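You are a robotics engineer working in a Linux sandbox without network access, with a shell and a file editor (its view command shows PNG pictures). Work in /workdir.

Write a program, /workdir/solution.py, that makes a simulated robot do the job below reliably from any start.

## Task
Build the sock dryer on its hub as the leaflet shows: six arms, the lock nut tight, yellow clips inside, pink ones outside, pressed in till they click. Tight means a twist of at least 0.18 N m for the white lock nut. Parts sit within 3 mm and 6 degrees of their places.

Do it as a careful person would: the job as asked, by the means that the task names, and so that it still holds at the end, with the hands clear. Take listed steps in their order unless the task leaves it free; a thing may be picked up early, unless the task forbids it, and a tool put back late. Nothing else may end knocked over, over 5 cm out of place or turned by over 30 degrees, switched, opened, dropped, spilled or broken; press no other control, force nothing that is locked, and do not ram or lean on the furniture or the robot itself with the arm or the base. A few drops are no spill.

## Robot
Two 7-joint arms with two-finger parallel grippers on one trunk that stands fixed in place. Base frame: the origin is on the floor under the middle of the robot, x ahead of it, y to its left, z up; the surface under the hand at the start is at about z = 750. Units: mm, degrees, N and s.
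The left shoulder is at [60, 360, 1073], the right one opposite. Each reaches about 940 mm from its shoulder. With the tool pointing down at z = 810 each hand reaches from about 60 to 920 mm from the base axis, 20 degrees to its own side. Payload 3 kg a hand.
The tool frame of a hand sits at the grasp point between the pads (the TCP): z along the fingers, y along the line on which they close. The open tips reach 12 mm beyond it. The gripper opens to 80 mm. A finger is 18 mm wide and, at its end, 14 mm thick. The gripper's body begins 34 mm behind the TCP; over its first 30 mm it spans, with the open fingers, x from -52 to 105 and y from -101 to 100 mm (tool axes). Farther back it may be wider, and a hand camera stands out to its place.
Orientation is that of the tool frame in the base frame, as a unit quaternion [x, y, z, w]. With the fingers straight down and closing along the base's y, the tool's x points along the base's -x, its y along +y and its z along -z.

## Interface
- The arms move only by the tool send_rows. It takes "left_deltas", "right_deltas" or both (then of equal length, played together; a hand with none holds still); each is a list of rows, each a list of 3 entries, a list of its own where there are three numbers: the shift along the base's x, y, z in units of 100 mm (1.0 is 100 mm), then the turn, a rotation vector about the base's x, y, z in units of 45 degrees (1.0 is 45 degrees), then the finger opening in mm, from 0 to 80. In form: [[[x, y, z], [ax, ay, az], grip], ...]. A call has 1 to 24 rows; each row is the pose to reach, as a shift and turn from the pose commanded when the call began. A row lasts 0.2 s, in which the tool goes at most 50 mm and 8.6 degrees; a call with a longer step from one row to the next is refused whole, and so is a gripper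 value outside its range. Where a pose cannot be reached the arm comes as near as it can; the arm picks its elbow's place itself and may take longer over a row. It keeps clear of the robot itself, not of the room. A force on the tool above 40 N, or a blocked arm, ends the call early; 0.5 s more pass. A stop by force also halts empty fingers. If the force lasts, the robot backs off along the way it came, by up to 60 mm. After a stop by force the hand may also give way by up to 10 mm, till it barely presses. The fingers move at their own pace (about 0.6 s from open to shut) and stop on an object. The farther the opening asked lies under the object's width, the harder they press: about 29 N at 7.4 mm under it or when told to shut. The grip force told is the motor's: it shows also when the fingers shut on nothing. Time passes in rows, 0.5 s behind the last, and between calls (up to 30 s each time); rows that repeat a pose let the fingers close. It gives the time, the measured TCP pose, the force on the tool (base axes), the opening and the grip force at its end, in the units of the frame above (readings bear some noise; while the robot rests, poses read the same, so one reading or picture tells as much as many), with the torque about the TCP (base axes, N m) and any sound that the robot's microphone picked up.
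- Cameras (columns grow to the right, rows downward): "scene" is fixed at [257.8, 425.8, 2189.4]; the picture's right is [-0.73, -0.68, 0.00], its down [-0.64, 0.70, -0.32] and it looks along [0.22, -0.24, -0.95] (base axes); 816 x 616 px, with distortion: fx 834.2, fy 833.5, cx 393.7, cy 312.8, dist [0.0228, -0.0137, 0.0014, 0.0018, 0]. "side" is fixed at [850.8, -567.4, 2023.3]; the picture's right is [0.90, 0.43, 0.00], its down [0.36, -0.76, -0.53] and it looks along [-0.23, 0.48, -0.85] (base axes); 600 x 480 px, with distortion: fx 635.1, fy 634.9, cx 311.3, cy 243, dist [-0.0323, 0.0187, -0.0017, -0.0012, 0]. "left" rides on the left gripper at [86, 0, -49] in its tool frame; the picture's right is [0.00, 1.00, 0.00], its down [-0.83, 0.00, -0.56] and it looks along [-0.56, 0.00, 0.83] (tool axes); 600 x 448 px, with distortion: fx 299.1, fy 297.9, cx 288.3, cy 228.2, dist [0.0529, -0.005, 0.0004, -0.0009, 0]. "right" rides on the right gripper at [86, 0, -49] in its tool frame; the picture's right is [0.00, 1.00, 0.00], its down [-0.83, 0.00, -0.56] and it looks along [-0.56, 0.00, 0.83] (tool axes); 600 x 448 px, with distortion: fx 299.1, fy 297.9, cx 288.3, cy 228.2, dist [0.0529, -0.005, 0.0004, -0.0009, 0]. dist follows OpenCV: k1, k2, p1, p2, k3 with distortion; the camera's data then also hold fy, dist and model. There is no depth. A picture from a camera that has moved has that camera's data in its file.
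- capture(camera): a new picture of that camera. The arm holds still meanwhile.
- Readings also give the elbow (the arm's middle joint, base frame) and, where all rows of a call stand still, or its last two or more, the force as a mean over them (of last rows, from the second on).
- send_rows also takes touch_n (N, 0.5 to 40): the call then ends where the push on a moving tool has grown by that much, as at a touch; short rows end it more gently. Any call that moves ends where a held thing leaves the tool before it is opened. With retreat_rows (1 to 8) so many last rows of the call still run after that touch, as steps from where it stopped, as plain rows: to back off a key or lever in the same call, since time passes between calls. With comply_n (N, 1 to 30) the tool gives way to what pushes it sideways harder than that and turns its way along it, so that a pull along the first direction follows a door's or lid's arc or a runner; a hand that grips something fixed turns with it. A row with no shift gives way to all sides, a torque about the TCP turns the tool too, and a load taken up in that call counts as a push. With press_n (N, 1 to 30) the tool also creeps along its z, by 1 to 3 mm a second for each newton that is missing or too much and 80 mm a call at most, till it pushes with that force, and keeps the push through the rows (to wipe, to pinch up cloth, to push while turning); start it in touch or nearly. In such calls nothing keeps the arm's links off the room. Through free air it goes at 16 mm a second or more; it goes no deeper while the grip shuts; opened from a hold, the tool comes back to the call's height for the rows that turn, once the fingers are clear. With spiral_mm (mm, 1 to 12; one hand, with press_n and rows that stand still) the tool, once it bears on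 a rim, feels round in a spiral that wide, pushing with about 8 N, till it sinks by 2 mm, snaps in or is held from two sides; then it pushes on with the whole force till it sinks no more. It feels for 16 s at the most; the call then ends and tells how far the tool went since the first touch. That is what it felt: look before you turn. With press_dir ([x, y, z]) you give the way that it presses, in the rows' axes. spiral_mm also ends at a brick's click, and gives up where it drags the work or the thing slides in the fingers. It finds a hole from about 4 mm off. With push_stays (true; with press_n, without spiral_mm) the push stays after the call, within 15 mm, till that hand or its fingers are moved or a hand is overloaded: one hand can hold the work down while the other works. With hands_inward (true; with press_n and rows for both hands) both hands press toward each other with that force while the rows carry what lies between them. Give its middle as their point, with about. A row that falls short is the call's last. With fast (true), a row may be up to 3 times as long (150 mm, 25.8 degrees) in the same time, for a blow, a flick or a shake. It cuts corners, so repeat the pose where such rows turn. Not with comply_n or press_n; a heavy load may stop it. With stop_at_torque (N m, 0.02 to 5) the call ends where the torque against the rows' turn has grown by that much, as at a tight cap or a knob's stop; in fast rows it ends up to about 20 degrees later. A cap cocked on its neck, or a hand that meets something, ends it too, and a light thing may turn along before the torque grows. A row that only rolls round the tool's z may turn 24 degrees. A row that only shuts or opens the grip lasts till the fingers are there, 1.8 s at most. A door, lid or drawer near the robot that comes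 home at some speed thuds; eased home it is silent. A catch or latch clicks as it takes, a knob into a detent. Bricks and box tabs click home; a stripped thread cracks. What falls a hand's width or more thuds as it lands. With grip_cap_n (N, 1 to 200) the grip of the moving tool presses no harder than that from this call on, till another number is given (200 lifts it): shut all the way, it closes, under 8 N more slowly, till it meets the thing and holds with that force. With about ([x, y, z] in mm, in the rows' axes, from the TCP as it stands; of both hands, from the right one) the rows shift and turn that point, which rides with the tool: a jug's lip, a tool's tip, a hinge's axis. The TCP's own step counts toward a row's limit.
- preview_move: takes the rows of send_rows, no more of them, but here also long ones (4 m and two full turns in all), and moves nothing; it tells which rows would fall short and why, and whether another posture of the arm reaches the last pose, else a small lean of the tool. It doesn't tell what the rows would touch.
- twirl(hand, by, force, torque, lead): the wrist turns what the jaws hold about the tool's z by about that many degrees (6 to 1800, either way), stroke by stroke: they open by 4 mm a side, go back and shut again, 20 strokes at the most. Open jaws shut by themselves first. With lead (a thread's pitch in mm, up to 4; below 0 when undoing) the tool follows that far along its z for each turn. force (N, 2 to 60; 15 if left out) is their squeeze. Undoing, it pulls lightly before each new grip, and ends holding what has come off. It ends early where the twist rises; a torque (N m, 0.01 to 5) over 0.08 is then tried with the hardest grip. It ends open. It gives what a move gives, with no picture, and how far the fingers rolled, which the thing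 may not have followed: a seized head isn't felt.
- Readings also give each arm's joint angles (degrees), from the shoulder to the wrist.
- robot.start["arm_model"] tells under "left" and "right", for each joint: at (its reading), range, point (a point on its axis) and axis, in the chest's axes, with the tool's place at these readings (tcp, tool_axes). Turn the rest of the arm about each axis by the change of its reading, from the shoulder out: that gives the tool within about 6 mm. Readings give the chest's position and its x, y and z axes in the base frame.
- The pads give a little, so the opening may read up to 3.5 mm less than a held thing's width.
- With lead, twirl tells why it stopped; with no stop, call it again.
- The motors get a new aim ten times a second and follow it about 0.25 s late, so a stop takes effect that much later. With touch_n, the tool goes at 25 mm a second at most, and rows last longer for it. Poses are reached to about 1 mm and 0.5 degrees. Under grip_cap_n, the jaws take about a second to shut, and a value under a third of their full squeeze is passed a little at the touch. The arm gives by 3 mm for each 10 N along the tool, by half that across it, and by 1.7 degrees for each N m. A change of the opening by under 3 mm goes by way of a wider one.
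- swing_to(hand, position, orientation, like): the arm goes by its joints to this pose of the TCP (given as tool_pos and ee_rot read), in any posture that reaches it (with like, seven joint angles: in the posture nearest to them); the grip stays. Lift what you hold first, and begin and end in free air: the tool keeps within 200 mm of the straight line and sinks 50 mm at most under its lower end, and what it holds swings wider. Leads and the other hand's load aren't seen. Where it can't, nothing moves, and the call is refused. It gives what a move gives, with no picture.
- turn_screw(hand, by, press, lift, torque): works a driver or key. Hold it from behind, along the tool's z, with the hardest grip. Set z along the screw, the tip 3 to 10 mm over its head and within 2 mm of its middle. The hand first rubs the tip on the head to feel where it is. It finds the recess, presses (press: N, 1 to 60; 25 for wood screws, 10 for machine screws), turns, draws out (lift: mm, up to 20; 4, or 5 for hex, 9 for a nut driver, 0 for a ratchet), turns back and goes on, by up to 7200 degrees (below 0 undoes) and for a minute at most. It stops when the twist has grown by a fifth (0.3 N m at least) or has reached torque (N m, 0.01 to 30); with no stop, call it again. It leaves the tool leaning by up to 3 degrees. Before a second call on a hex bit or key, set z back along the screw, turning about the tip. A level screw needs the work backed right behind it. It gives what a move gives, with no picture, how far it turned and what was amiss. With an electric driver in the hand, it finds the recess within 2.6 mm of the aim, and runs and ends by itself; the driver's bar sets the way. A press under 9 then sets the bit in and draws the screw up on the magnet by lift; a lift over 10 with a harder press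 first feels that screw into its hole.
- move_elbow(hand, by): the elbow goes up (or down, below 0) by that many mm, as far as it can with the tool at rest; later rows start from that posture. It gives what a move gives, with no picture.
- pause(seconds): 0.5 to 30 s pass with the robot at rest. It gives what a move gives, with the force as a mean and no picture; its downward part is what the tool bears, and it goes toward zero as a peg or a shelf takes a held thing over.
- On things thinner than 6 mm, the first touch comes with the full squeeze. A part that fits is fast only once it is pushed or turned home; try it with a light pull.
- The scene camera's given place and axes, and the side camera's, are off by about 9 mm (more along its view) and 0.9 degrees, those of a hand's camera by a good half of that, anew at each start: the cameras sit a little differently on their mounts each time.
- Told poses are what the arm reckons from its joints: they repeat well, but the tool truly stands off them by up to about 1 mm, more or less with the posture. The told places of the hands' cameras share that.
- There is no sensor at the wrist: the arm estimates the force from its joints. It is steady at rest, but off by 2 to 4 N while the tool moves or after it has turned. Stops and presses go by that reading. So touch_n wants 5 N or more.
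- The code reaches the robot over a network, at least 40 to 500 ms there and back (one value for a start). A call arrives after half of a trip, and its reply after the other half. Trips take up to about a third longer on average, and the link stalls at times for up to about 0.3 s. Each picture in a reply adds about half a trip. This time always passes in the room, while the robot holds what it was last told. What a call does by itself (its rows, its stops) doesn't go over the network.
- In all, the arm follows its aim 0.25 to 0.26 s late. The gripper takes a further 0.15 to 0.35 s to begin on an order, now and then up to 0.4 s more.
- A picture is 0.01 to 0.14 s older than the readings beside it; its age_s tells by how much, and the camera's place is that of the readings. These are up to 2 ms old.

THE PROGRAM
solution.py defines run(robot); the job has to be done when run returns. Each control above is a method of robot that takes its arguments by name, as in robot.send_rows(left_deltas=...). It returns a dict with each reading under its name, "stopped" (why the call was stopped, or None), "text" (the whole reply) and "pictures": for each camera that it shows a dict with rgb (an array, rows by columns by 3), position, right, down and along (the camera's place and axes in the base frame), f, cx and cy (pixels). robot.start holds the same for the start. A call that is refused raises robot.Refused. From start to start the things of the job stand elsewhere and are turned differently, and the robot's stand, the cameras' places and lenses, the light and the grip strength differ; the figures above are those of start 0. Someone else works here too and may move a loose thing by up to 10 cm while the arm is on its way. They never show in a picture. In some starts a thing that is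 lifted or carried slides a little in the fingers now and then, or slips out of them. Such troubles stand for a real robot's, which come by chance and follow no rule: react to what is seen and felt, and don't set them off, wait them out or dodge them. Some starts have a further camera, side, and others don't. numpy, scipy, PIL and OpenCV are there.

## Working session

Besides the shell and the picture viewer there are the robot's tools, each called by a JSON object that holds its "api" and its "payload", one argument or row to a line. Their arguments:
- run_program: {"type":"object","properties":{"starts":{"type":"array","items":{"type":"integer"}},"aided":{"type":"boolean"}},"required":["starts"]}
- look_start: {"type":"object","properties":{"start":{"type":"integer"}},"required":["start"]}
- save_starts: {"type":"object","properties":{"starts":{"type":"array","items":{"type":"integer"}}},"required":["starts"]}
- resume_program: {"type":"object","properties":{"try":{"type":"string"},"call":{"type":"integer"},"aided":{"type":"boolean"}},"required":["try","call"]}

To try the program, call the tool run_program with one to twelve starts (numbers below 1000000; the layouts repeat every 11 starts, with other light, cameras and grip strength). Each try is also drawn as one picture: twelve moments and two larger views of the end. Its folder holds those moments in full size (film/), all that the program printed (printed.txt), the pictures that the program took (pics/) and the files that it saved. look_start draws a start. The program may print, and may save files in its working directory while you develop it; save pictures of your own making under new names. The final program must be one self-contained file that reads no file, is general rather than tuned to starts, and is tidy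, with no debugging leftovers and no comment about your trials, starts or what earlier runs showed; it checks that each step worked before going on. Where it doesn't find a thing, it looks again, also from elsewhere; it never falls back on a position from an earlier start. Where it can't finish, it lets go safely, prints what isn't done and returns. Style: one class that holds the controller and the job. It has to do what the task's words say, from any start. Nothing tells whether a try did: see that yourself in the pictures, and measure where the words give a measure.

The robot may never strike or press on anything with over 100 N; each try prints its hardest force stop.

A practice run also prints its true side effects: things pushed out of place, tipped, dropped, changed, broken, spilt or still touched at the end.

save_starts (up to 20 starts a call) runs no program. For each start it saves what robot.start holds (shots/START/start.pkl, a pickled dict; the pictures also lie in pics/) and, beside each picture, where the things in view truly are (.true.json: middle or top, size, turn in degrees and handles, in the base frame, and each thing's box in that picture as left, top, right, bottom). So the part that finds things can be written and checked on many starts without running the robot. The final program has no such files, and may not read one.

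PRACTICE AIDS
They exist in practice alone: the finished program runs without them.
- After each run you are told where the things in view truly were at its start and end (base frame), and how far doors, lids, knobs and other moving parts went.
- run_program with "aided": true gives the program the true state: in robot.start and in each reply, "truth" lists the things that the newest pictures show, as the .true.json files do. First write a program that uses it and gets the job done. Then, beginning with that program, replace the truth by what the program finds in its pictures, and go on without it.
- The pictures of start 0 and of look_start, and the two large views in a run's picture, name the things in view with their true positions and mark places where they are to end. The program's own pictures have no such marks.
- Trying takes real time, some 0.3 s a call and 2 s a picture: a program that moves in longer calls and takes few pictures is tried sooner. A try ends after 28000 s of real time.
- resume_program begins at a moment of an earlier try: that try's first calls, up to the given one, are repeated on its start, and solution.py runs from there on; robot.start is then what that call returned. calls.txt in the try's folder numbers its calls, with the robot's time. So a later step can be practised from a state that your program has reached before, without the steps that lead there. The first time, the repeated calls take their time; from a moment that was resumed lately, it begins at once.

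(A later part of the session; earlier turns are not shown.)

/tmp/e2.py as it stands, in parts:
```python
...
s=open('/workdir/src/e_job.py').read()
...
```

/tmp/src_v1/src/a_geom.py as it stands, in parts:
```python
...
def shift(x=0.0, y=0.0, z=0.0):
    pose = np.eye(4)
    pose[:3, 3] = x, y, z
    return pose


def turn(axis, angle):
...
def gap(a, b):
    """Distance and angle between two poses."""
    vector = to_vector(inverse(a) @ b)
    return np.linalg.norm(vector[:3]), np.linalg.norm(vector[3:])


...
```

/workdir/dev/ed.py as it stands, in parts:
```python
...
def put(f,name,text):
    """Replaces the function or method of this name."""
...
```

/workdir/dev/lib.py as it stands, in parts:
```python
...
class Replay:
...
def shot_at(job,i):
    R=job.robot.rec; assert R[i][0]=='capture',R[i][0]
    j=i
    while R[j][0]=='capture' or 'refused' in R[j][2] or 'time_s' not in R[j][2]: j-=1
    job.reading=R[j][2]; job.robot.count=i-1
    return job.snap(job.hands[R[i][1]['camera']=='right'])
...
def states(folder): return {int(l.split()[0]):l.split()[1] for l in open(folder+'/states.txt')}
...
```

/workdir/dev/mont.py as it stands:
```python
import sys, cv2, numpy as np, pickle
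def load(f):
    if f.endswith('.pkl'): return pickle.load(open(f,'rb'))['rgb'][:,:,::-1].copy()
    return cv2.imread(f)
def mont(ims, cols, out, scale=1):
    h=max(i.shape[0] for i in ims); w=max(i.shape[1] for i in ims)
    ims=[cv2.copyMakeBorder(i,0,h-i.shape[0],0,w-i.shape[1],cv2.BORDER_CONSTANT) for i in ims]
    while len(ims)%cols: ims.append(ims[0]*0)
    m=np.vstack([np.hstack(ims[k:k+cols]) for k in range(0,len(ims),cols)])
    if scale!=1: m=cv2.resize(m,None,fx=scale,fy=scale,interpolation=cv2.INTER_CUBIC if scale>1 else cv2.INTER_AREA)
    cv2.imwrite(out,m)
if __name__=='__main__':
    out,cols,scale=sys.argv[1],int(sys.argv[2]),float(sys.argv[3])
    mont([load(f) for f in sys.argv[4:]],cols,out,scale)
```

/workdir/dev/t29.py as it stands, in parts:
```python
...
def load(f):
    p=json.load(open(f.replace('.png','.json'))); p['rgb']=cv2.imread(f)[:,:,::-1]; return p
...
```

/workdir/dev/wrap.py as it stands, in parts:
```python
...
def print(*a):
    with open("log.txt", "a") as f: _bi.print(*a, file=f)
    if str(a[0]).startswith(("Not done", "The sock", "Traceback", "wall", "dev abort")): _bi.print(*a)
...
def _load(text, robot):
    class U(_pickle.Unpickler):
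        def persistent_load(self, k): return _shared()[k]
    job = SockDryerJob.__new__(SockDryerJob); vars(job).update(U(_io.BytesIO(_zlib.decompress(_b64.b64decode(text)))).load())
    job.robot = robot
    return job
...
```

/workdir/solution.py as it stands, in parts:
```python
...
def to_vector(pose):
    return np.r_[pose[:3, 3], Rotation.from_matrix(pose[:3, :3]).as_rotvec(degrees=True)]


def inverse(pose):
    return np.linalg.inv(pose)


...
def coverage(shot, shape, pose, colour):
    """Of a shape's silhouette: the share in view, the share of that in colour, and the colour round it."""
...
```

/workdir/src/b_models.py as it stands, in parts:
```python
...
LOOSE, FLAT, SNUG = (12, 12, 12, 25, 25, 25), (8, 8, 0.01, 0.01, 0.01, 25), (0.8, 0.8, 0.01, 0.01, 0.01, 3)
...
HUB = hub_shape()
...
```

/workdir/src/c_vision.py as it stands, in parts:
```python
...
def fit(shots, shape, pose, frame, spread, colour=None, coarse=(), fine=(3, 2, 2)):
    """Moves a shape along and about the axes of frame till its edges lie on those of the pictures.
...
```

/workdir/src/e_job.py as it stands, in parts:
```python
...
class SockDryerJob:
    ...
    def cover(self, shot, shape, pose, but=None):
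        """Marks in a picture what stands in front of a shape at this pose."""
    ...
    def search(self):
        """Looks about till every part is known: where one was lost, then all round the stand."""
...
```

View /workdir/v/a.png

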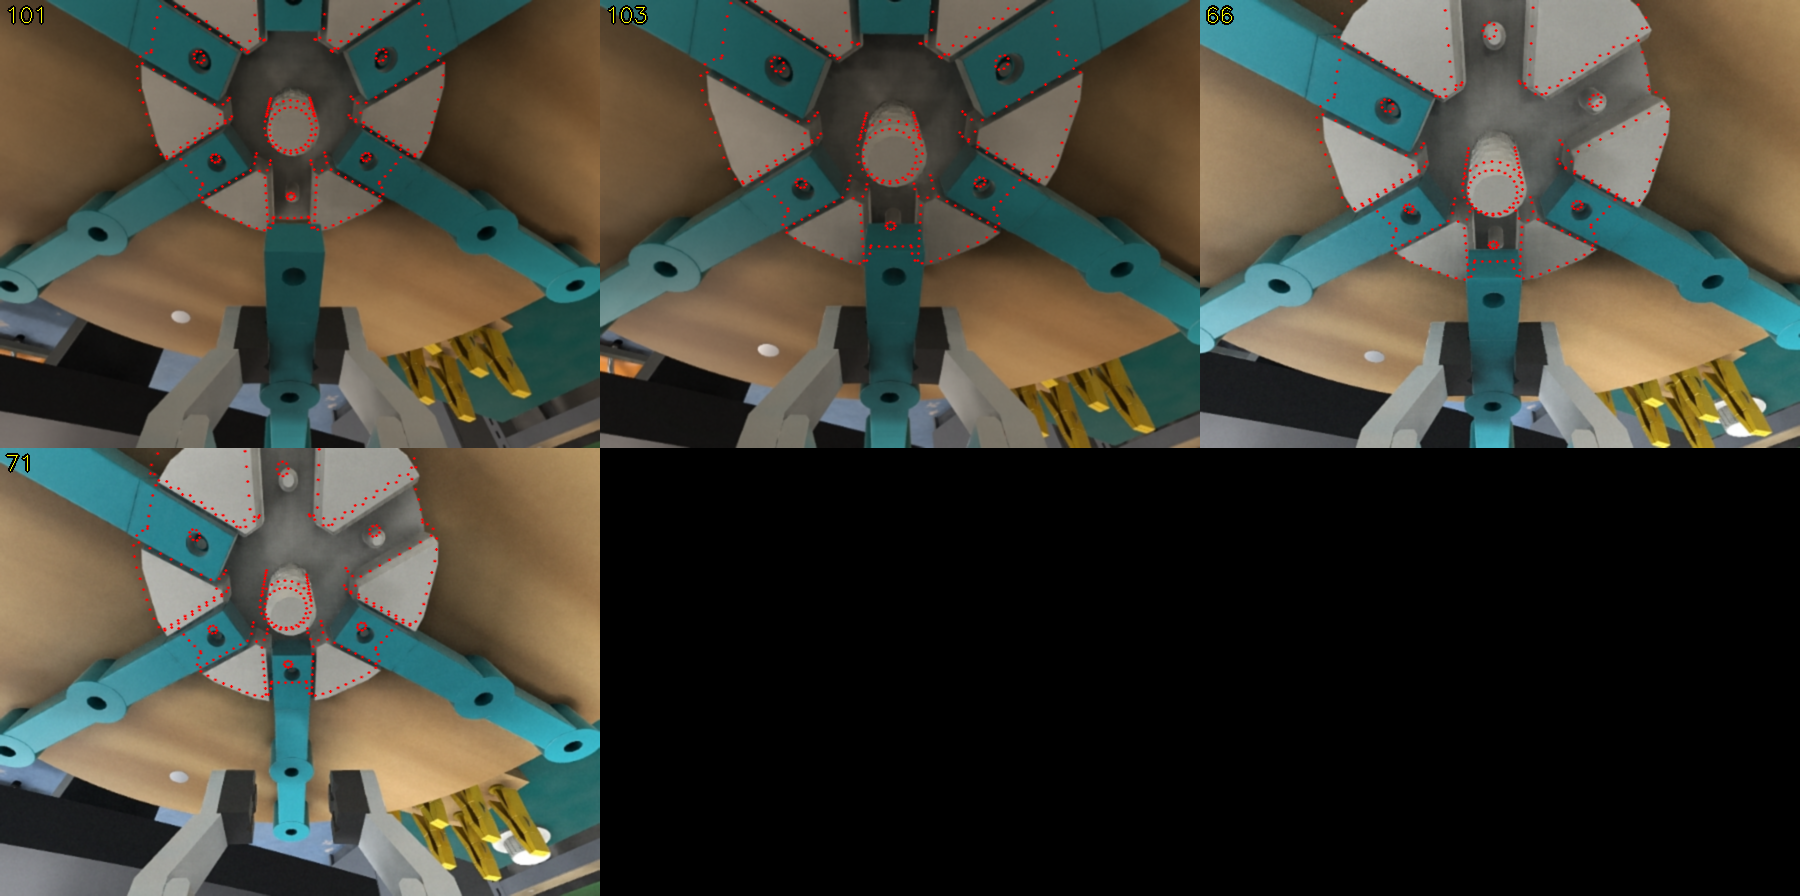

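```bash
cd /workdir && cat > dev/t40.py <<'E'
exec(open('/workdir/dev/lib.py').read())
import re
rows=[]
for run in sorted(glob.glob('runs/03[89]_start*'))[int(sys.argv[1])::2]:
    S={int(l.split()[0]):l.split()[1] for l in open(run+'/states.txt')}
    calls=[int(m.group(1)) for l in open(run+'/log.txt') if (m:=re.search(r'\[(\d+) .*  hub .* view ([\d.]+)',l)) and float(m.group(2))>0.2]
    rob=Replay(run)
    for c in calls[:16]:
        job=_load(S[max(k for k in S if k<c)],rob)
        shot=shot_at(job,c); job.cover(shot,HUB,job.hub)
        old=max((fit([shot],HUB,job.hub@turn('z',y),job.hub,SNUG) for y in (-1,0,1)),key=lambda f:f[1])
        new=max((fit([shot],HUB,job.hub@turn('z',y),job.hub,SNUG,coarse=(8,5)) for y in (-1,0,1)),key=lambda f:f[1])
        off=job.hub@shift(1.2,-1.2)
        far=max((fit([shot],HUB,off@turn('z',y),off,SNUG,coarse=co) for y in (-1,0,1) for co in ((),(8,5))),key=lambda f:f[1])
        best=max(old,new,key=lambda f:f[1])
        rows.append((old[1],new[1],far[1],*gap(old[0],best[0]),*gap(far[0],best[0])))
np.save('dev/hub%s.npy'%sys.argv[1],rows)
E
python3 dev/t40.py 0 & python3 dev/t40.py 1; wait; python3 - <<'E'
import numpy as np
np.set_printoptions(suppress=True,precision=2,linewidth=160)
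r=np.vstack([np.load('/workdir/dev/hub%d.npy'%k) for k in (0,1)]); print(len(r))
b=r[:,:2].max(1)
print('old',np.percentile(r[:,0],[0,2,10,50]),'best',np.percentile(b,[0,2,10,50]),'accepted old',(r[:,0]>.65).mean(),'new',(b>.55).mean())
print('changed',r[(r[:,3]>.3)|(r[:,4]>.6)])
print('from 1.7 mm off: ok',np.mean(r[:,5]<.4),'wrong but accepted at .55',r[(r[:,5]>.5)&(r[:,2]>.55)])
E
```

```text
296
old [0.19 0.36 0.47 0.71] best [0.32 0.42 0.52 0.71] accepted old 0.6722972972972973 new 0.8412162162162162
changed [[0.82 0.83 0.82 0.05 0.73 0.15 0.68]
 [0.23 0.54 0.21 1.45 0.02 1.63 0.02]
 [0.3  0.59 0.39 1.02 1.24 0.68 1.37]
 [0.19 0.53 0.53 1.56 0.22 0.07 0.01]
 [0.35 0.43 0.43 0.43 0.19 0.06 0.06]
 [0.4  0.54 0.54 0.44 0.57 0.01 0.01]
 [0.54 0.66 0.66 0.35 0.17 0.01 0.  ]
 [0.36 0.71 0.71 0.93 1.21 0.02 0.01]
 [0.36 0.56 0.35 2.09 1.42 2.21 0.24]
 [0.37 0.54 0.55 0.68 0.95 0.03 0.  ]
 [0.34 0.51 0.5  0.46 0.61 0.1  0.11]
 [0.39 0.45 0.45 0.57 0.75 0.04 0.01]]
from 1.7 mm off: ok 0.9797297297297297 wrong but accepted at .55 [[0.69 0.7  0.66 0.04 0.02 0.58 0.18]]
```

```bash
cd /workdir && ls src dev | head -100 && grep -n "def see_hub" -A60 src/e_job.py
```

```text
dev:
ba0.py
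base.py
brief.sh
build.py
calls.py
cam.py
cams.npy
col.py
col2.py
ed.py
ex1.py
fake.py
geo1.py
geo1_cam.pk
geo1_tool.pk
geo2.py
hub0.npy
hub1.npy
insp.py
lay.py
layouts0.pk
lib.py
loads.pk
m1.py
m2.py
mc.py
mc2.py
mkmid.py
mkstate.py
mont.py
old
pics.py
show.py
simplan.py
state.py
t1.py
t10.py
t11.py
t13.py
t14.py
t15.py
t16.py
t17.py
t18.py
t19.py
t2.py
t20.py
t21.py
t22.py
t23.py
t24.py
t25.py
t26.py
t27.py
t28.py
t29.py
t3.py
t30.py
t31.py
t32.py
t33.py
t34.py
t35.py
t36.py
t37.py
t38.py
t39.py
t4.py
t40.py
t5.py
t6.py
t7.py
t8.py
t9.py
trk.py
wrap.py
x_drop.py
x_go.py
x_nut.py
x_state.py
x_survey.py
x_twist.py

src:
a_geom.py
b_models.py
c_vision.py
d_kin.py
e_job.py
679:    def see_hub(self, shot):
680-        """Follows the hub, which has some play in its stand."""
681-        self.cover(shot, HUB, self.hub)
682-        in_view = coverage(shot, HUB, self.hub, "white")[0]
683-        pose, agreement = max((fit([shot], HUB, self.hub @ turn("z", yaw), self.hub, SNUG) for yaw in (-1, 0, 1)),
684-                              key=lambda found: found[1])
685-        self.log("  hub", to_vector(inverse(self.jig) @ pose)[[0, 1, 5]], "score", agreement, "view", in_view)  #DEV
686-        if in_view > 0.2 and agreement > 0.65 and max(gap(pose, self.jig)) < 3.5:
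687-            self.hub = pose
688-
689-    def see_mounted(self, shot, seat):
690-        """Follows a mounted arm with its clips, or a mounted clip; notices if it is gone."""
691-        part, kind = seat.part, seat.kind
692-        self.cover(shot, kind.shape, part.pose, part)
693-        if seat.base:
694-            pose, score = refit([shot], kind, [part.pose], SNUG, coarse=(5,))
695-        else:
696-            guesses = [swung(self.hub @ seat.local, angle) for angle in (0, -2, 2)] + [part.pose]
697-            pose, score = refit([shot], kind, guesses, SNUG, guesses[0] @ shift(PIN_RADIUS - ARM_RADIUS), coarse=())
698-        in_view, coloured, _ = coverage(shot, kind.shape, pose, kind.colour)
699-        self.log("  seen", kind.name, to_vector(inverse(self.hub @ seat.local if not seat.base else self.seat_pose(seat)) @ pose)[[0, 1, 2, 5]], "score", score, "view", in_view, "col", coloured)  #DEV
700-        gone = coloured < 0.15 if seat.base else coloured < 0.8 and score < 0.4 and not self.tight
701-        if in_view > 0.6 and gone:
702-            self.forget(part)
703-            raise RuntimeError(f"the {kind.name} does not sit in its place")
704-        if in_view > 0.15 and score > 0.5:
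705-            for other in self.seats:
706-                if other.base is seat and other.part:
707-                    other.part.pose = pose @ inverse(part.pose) @ other.part.pose
708-            part.pose = pose
709-
710-    def see_nut(self, shot, nut):
711-        """Finds how high the nut is on the stud. Tells whether it is seen there."""
712-        self.cover(shot, NUT, nut.pose, nut)
713-        guesses = [self.hub @ shift(z=z) for z in np.arange(ARM_TOP, STUD_TOP + 1, 1.5)]
714-        pose, agreement = max((fit([shot], NUT, guess, guess, (0.5, 0.5, 3, 1, 1, 0.01)) for guess in guesses),
715-                              key=lambda found: found[1])
716-        self.log("  nut", to_vector(inverse(self.hub) @ pose), "score", agreement)  #DEV
717-        if agreement > 0.5:
718-            nut.pose = pose
719-        return agreement > 0.5
720-
721-    def see_loose(self, hand, part, planned):
722-        """Checks a loose part from close by; returns a tool pose planned for it, moved along with it."""
723-        kind, before = part.kind, part.pose
724-        self.notice(self.snap(hand), part)
725-        part.pose = min((part.pose @ turn("z", yaw) for yaw in kind.alike), key=lambda pose: gap(pose, before)[1])
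726-        if kind is KINDS["nut"]:
727-            part.pose[:3, :3] = before[:3, :3]
728-        pose = part.pose @ inverse(before) @ planned
729-        self.log("  hover", to_vector(inverse(planned) @ pose), "d", part.seen_from, "known", any(other is part for other in self.parts))  #DEV
730-        if not any(other is part for other in self.parts) or np.any(np.array(gap(pose, planned)) > (6, 10)):
731-            raise RuntimeError(f"the {kind.name} is not where it was seen")
732-        return pose
733-
734-    def see_load(self, hand, shot):
735-        """Finds how the part truly sits between the fingers: as gripped, slid a little, or swung round."""
736-        part, frame = hand.load, shot.tool @ PAD
737-        kind, held = part.kind, inverse(PAD) @ part.hold
738-        self.cover(shot, kind.shape, frame @ held, part)
739-        spread = (2, 0.3, 2, 0.3, 4, 8 if part.grasp.site.play else 0.3)
```

```bash
cd /workdir && cat dev/t40.py && grep -n "^def fit" -A75 src/c_vision.py && cat dev/ed.py dev/build.py
```

```text
exec(open('/workdir/dev/lib.py').read())
import re
rows=[]
for run in sorted(glob.glob('runs/03[89]_start*'))[int(sys.argv[1])::2]:
    S={int(l.split()[0]):l.split()[1] for l in open(run+'/states.txt')}
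    calls=[int(m.group(1)) for l in open(run+'/log.txt') if (m:=re.search(r'\[(\d+) .*  hub .* view ([\d.]+)',l)) and float(m.group(2))>0.2]
    rob=Replay(run)
    for c in calls[:16]:
        job=_load(S[max(k for k in S if k<c)],rob)
        shot=shot_at(job,c); job.cover(shot,HUB,job.hub)
        old=max((fit([shot],HUB,job.hub@turn('z',y),job.hub,SNUG) for y in (-1,0,1)),key=lambda f:f[1])
        new=max((fit([shot],HUB,job.hub@turn('z',y),job.hub,SNUG,coarse=(8,5)) for y in (-1,0,1)),key=lambda f:f[1])
        off=job.hub@shift(1.2,-1.2)
        far=max((fit([shot],HUB,off@turn('z',y),off,SNUG,coarse=co) for y in (-1,0,1) for co in ((),(8,5))),key=lambda f:f[1])
        best=max(old,new,key=lambda f:f[1])
        rows.append((old[1],new[1],far[1],*gap(old[0],best[0]),*gap(far[0],best[0])))
np.save('dev/hub%s.npy'%sys.argv[1],rows)
104:def fit(shots, shape, pose, frame, spread, colour=None, coarse=(), fine=(3, 2, 2)):
105-    """Moves a shape along and about the axes of frame till its edges lie on those of the pictures.
106-
107-    Returns the pose and the share of its edges that the pictures confirm."""
108-    rest, change = inverse(frame) @ pose, np.zeros(6)
109-    for reach, mask in [(reach, colour) for reach in coarse] + [(reach, None) for reach in fine]:
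110-        found = [match_edges(shot, shape, frame @ from_vector(change) @ rest, reach, mask) for shot in shots]
111-        weight = np.concatenate([each.weight for each in found])
112-        if len(weight) < 12:
113-            return pose, 0.0
114-
115-        def residuals(vector):
116-            moved = frame @ from_vector(vector) @ rest
117-            return np.concatenate([misfit(each, moved) for each in found])
118-
119-        change = improve(residuals, weight, change, spread, reach / 3)
120-    agreement = np.exp(-0.5 * (residuals(change) / 0.8) ** 2) * (weight > 0)
121-    return frame @ from_vector(change) @ rest, float(agreement.mean())
122-
123-
124-def tints(shot):
125-    """Logarithms of red and of blue over green, which shade and exposure hardly change."""
126-    red, green, blue = np.log(shot.rgb + 3).transpose(2, 0, 1)
127-    return red - green, blue - green
128-
129-
130-def colour_cast(shot):
131-    """The camera's colour cast: roughly the one that brings out wood, mat and white, finely by the first two."""
132-    lit = (shot.rgb[..., 1] > 30) & (shot.rgb.max(2) < CLIPPED)
133-    seen, steps = np.stack(tints(shot), -1)[lit][::40], np.arange(-0.39, 0.4, 0.03)
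134-    casts = np.array(list(product(steps, steps)))
135-    expected = casts[:, None] + [WOOD_TINT, MAT_TINT, WHITE_TINT]
136-    counts = cKDTree(seen).query_ball_point(expected, 0.06, return_length=True)
137-    rough = casts[np.argmax(np.log(counts + 20).sum(1) - 8 * (casts ** 2).sum(1))]
138-    red, blue = (seen - rough).T
139-    wood = (red > 0.1) & (red < 0.4) & (blue < -0.22) & (blue > -0.65)
140-    mat = (red < -0.55) & (np.abs(blue + 0.05) < 0.17)
141-    return rough + [np.median(red[wood]) - WOOD_TINT[0] if wood.sum() > 75 else 0.0,
142-                    np.median(blue[mat]) - MAT_TINT[1] if mat.sum() > 375 else np.nan]
143-
144-
145-def add_masks(shot, cast, on_wood=False):
146-    """Sorts the pixels by colour. Where wood is known to be the background, any cool tint is teal.
147-
148-    Where a channel is clipped its tint tells little, and the other channels decide."""
149-    red, blue = (tint - offset for tint, offset in zip(tints(shot), cast))
150-    bright, (full_red, full_green, full_blue) = shot.rgb.max(2), (shot.rgb > CLIPPED).transpose(2, 0, 1)
151-    teal = (red < -0.5) & (blue > 0.025) & (bright > 20) | (red < -0.3) & ((blue > 0.04) & (bright > 140) | full_blue)
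152-    yellow = (blue < -0.42 - 1.2 * red) & (blue < -0.6) | (blue < -0.25 - 2.2 * red) & (blue < -0.42) & (bright > 170)
153-    grey = (np.abs(red) < 0.12) & (np.abs(blue) < 0.16)
154-    masks = {"wood": ((red > 0.1) | full_red) & (red < 0.45) & (blue < -0.2) & (blue > -0.7),
155-             "mat": (red < -0.25) & (blue < 0.025) & (blue > -0.2),
156-             "teal": teal & (blue < 0.22) | on_wood & (red < -0.22),
157-             "white": grey & (bright > 55) | full_green & full_blue & (red > -0.12),
158-             "yellow": np.where(full_red, blue < -0.5, red > 0) & (red < 0.36) & yellow & (bright > 25),
159-             "pink": (red > 0.36) & (blue > -0.08) & (bright > 30) | full_red & ~full_green & (blue > 0.1)}
160-    shot.masks = {name: mask.astype(np.float32) for name, mask in masks.items()}
161-
162-
163-def coverage(shot, shape, pose, colour):
164-    """Of a shape's silhouette: the share in view, the share of that in colour, and the colour round it."""
165-    pixels = project(shot, apply(pose, shape.points))
166-    in_view = float(np.mean(sample(shot.hidden, pixels, 1) == 0))
167-    if in_view == 0:
168-        return 0.0, 0.0, 1.0
169-    inside = silhouette(shot, shape, pose)
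170-    around = cv2.dilate(inside, np.ones((9, 9), np.uint8)) - cv2.dilate(inside, np.ones((3, 3), np.uint8))
171-    shares = [cv2.mean(shot.masks[colour], area & ~shot.hidden)[0] for area in (inside, around)]
172-    return in_view, *shares
173-
174-
175-def sight_lines(shot, pixels):
176-    matrix = np.array([[shot.focal[0], 0, shot.centre[0]], [0, shot.focal[1], shot.centre[1]], [0, 0, 1]])
177-    flat = cv2.undistortPoints(np.asarray(pixels, float).reshape(-1, 1, 2), matrix, shot.dist)[:, 0]
178-    return unit(np.c_[flat, np.ones(len(flat))]) @ shot.pose[:3, :3].T
179-
def sub(f,a,b):
    f='/workdir/src/'+{'a':'a_geom','b':'b_models','c':'c_vision','d':'d_kin','e':'e_job'}[f]+'.py' if len(f)==1 else f
    s=open(f).read(); assert s.count(a)==1,(f,a,s.count(a)); open(f,'w').write(s.replace(a,b))
def put(f,name,text):
    """Replaces the function or method of this name."""
    import ast
    f='/workdir/src/'+{'a':'a_geom','b':'b_models','c':'c_vision','d':'d_kin','e':'e_job'}[f]+'.py'
    s=open(f).read(); L=s.splitlines(True)
    n=[x for x in ast.walk(ast.parse(s)) if isinstance(x,ast.FunctionDef) and x.name==name]; assert len(n)==1,(name,len(n)); n=n[0]
    a=min([n.lineno]+[d.lineno for d in n.decorator_list])-1; b=n.end_lineno
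    if not text.strip():
        while b<len(L) and not L[b].strip(): b+=1
        open(f,'w').write(''.join(L[:a]+L[b:]).rstrip('\n')+'\n')
    else: open(f,'w').write(''.join(L[:a])+text.strip('\n')+'\n'+''.join(L[b:]))
"""build.py [final | extra files...]: writes solution.py"""
import sys,glob
final='final' in sys.argv
text=''.join(open(f).read() for f in sorted(glob.glob('/workdir/src/*.py')))
if final:
    text=''.join(l for l in text.splitlines(True) if '#DEV' not in l)
else:
    text+=open('/workdir/dev/wrap.py').read()+''.join(open(f).read() for f in sys.argv[1:])
open('/workdir/solution.py','w').write(text); compile(text,'s','exec'); print(len(text.splitlines()),'lines')
```

```bash
cd /workdir && cp -r src dev/old/src_v8 && sed -n 679,688p src/e_job.py && python3 - <<'E'
exec(open('/workdir/dev/ed.py').read())
put('e','see_hub','''
    def see_hub(self, shot):
        """Follows the hub, which has some play in its stand."""
        self.cover(shot, HUB, self.hub)
        in_view = coverage(shot, HUB, self.hub, "white")[0]
        pose, agreement = max((fit([shot], HUB, self.hub @ turn("z", yaw), self.hub, SNUG, coarse=coarse)
                               for yaw in (-1, 0, 1) for coarse in ((), (8, 5))), key=lambda found: found[1])
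        self.log("  hub", to_vector(inverse(self.jig) @ pose)[[0, 1, 5]], "score", agreement, "view", in_view)  #DEV
        if in_view > 0.2 and agreement > 0.55 and max(gap(pose, self.jig)) < 3.5:
            self.hub = pose
''')
E
python3 dev/build.py final; awk 'length>120' solution.py; python3 dev/build.py; df -h /workdir | tail -1
```

```text
    def see_hub(self, shot):
        """Follows the hub, which has some play in its stand."""
        self.cover(shot, HUB, self.hub)
        in_view = coverage(shot, HUB, self.hub, "white")[0]
        pose, agreement = max((fit([shot], HUB, self.hub @ turn("z", yaw), self.hub, SNUG) for yaw in (-1, 0, 1)),
                              key=lambda found: found[1])
        self.log("  hub", to_vector(inverse(self.jig) @ pose)[[0, 1, 5]], "score", agreement, "view", in_view)  #DEV
        if in_view > 0.2 and agreement > 0.65 and max(gap(pose, self.jig)) < 3.5:
            self.hub = pose

2052 lines
2146 lines
/dev/vda        252G   14G   68G  17% /
```

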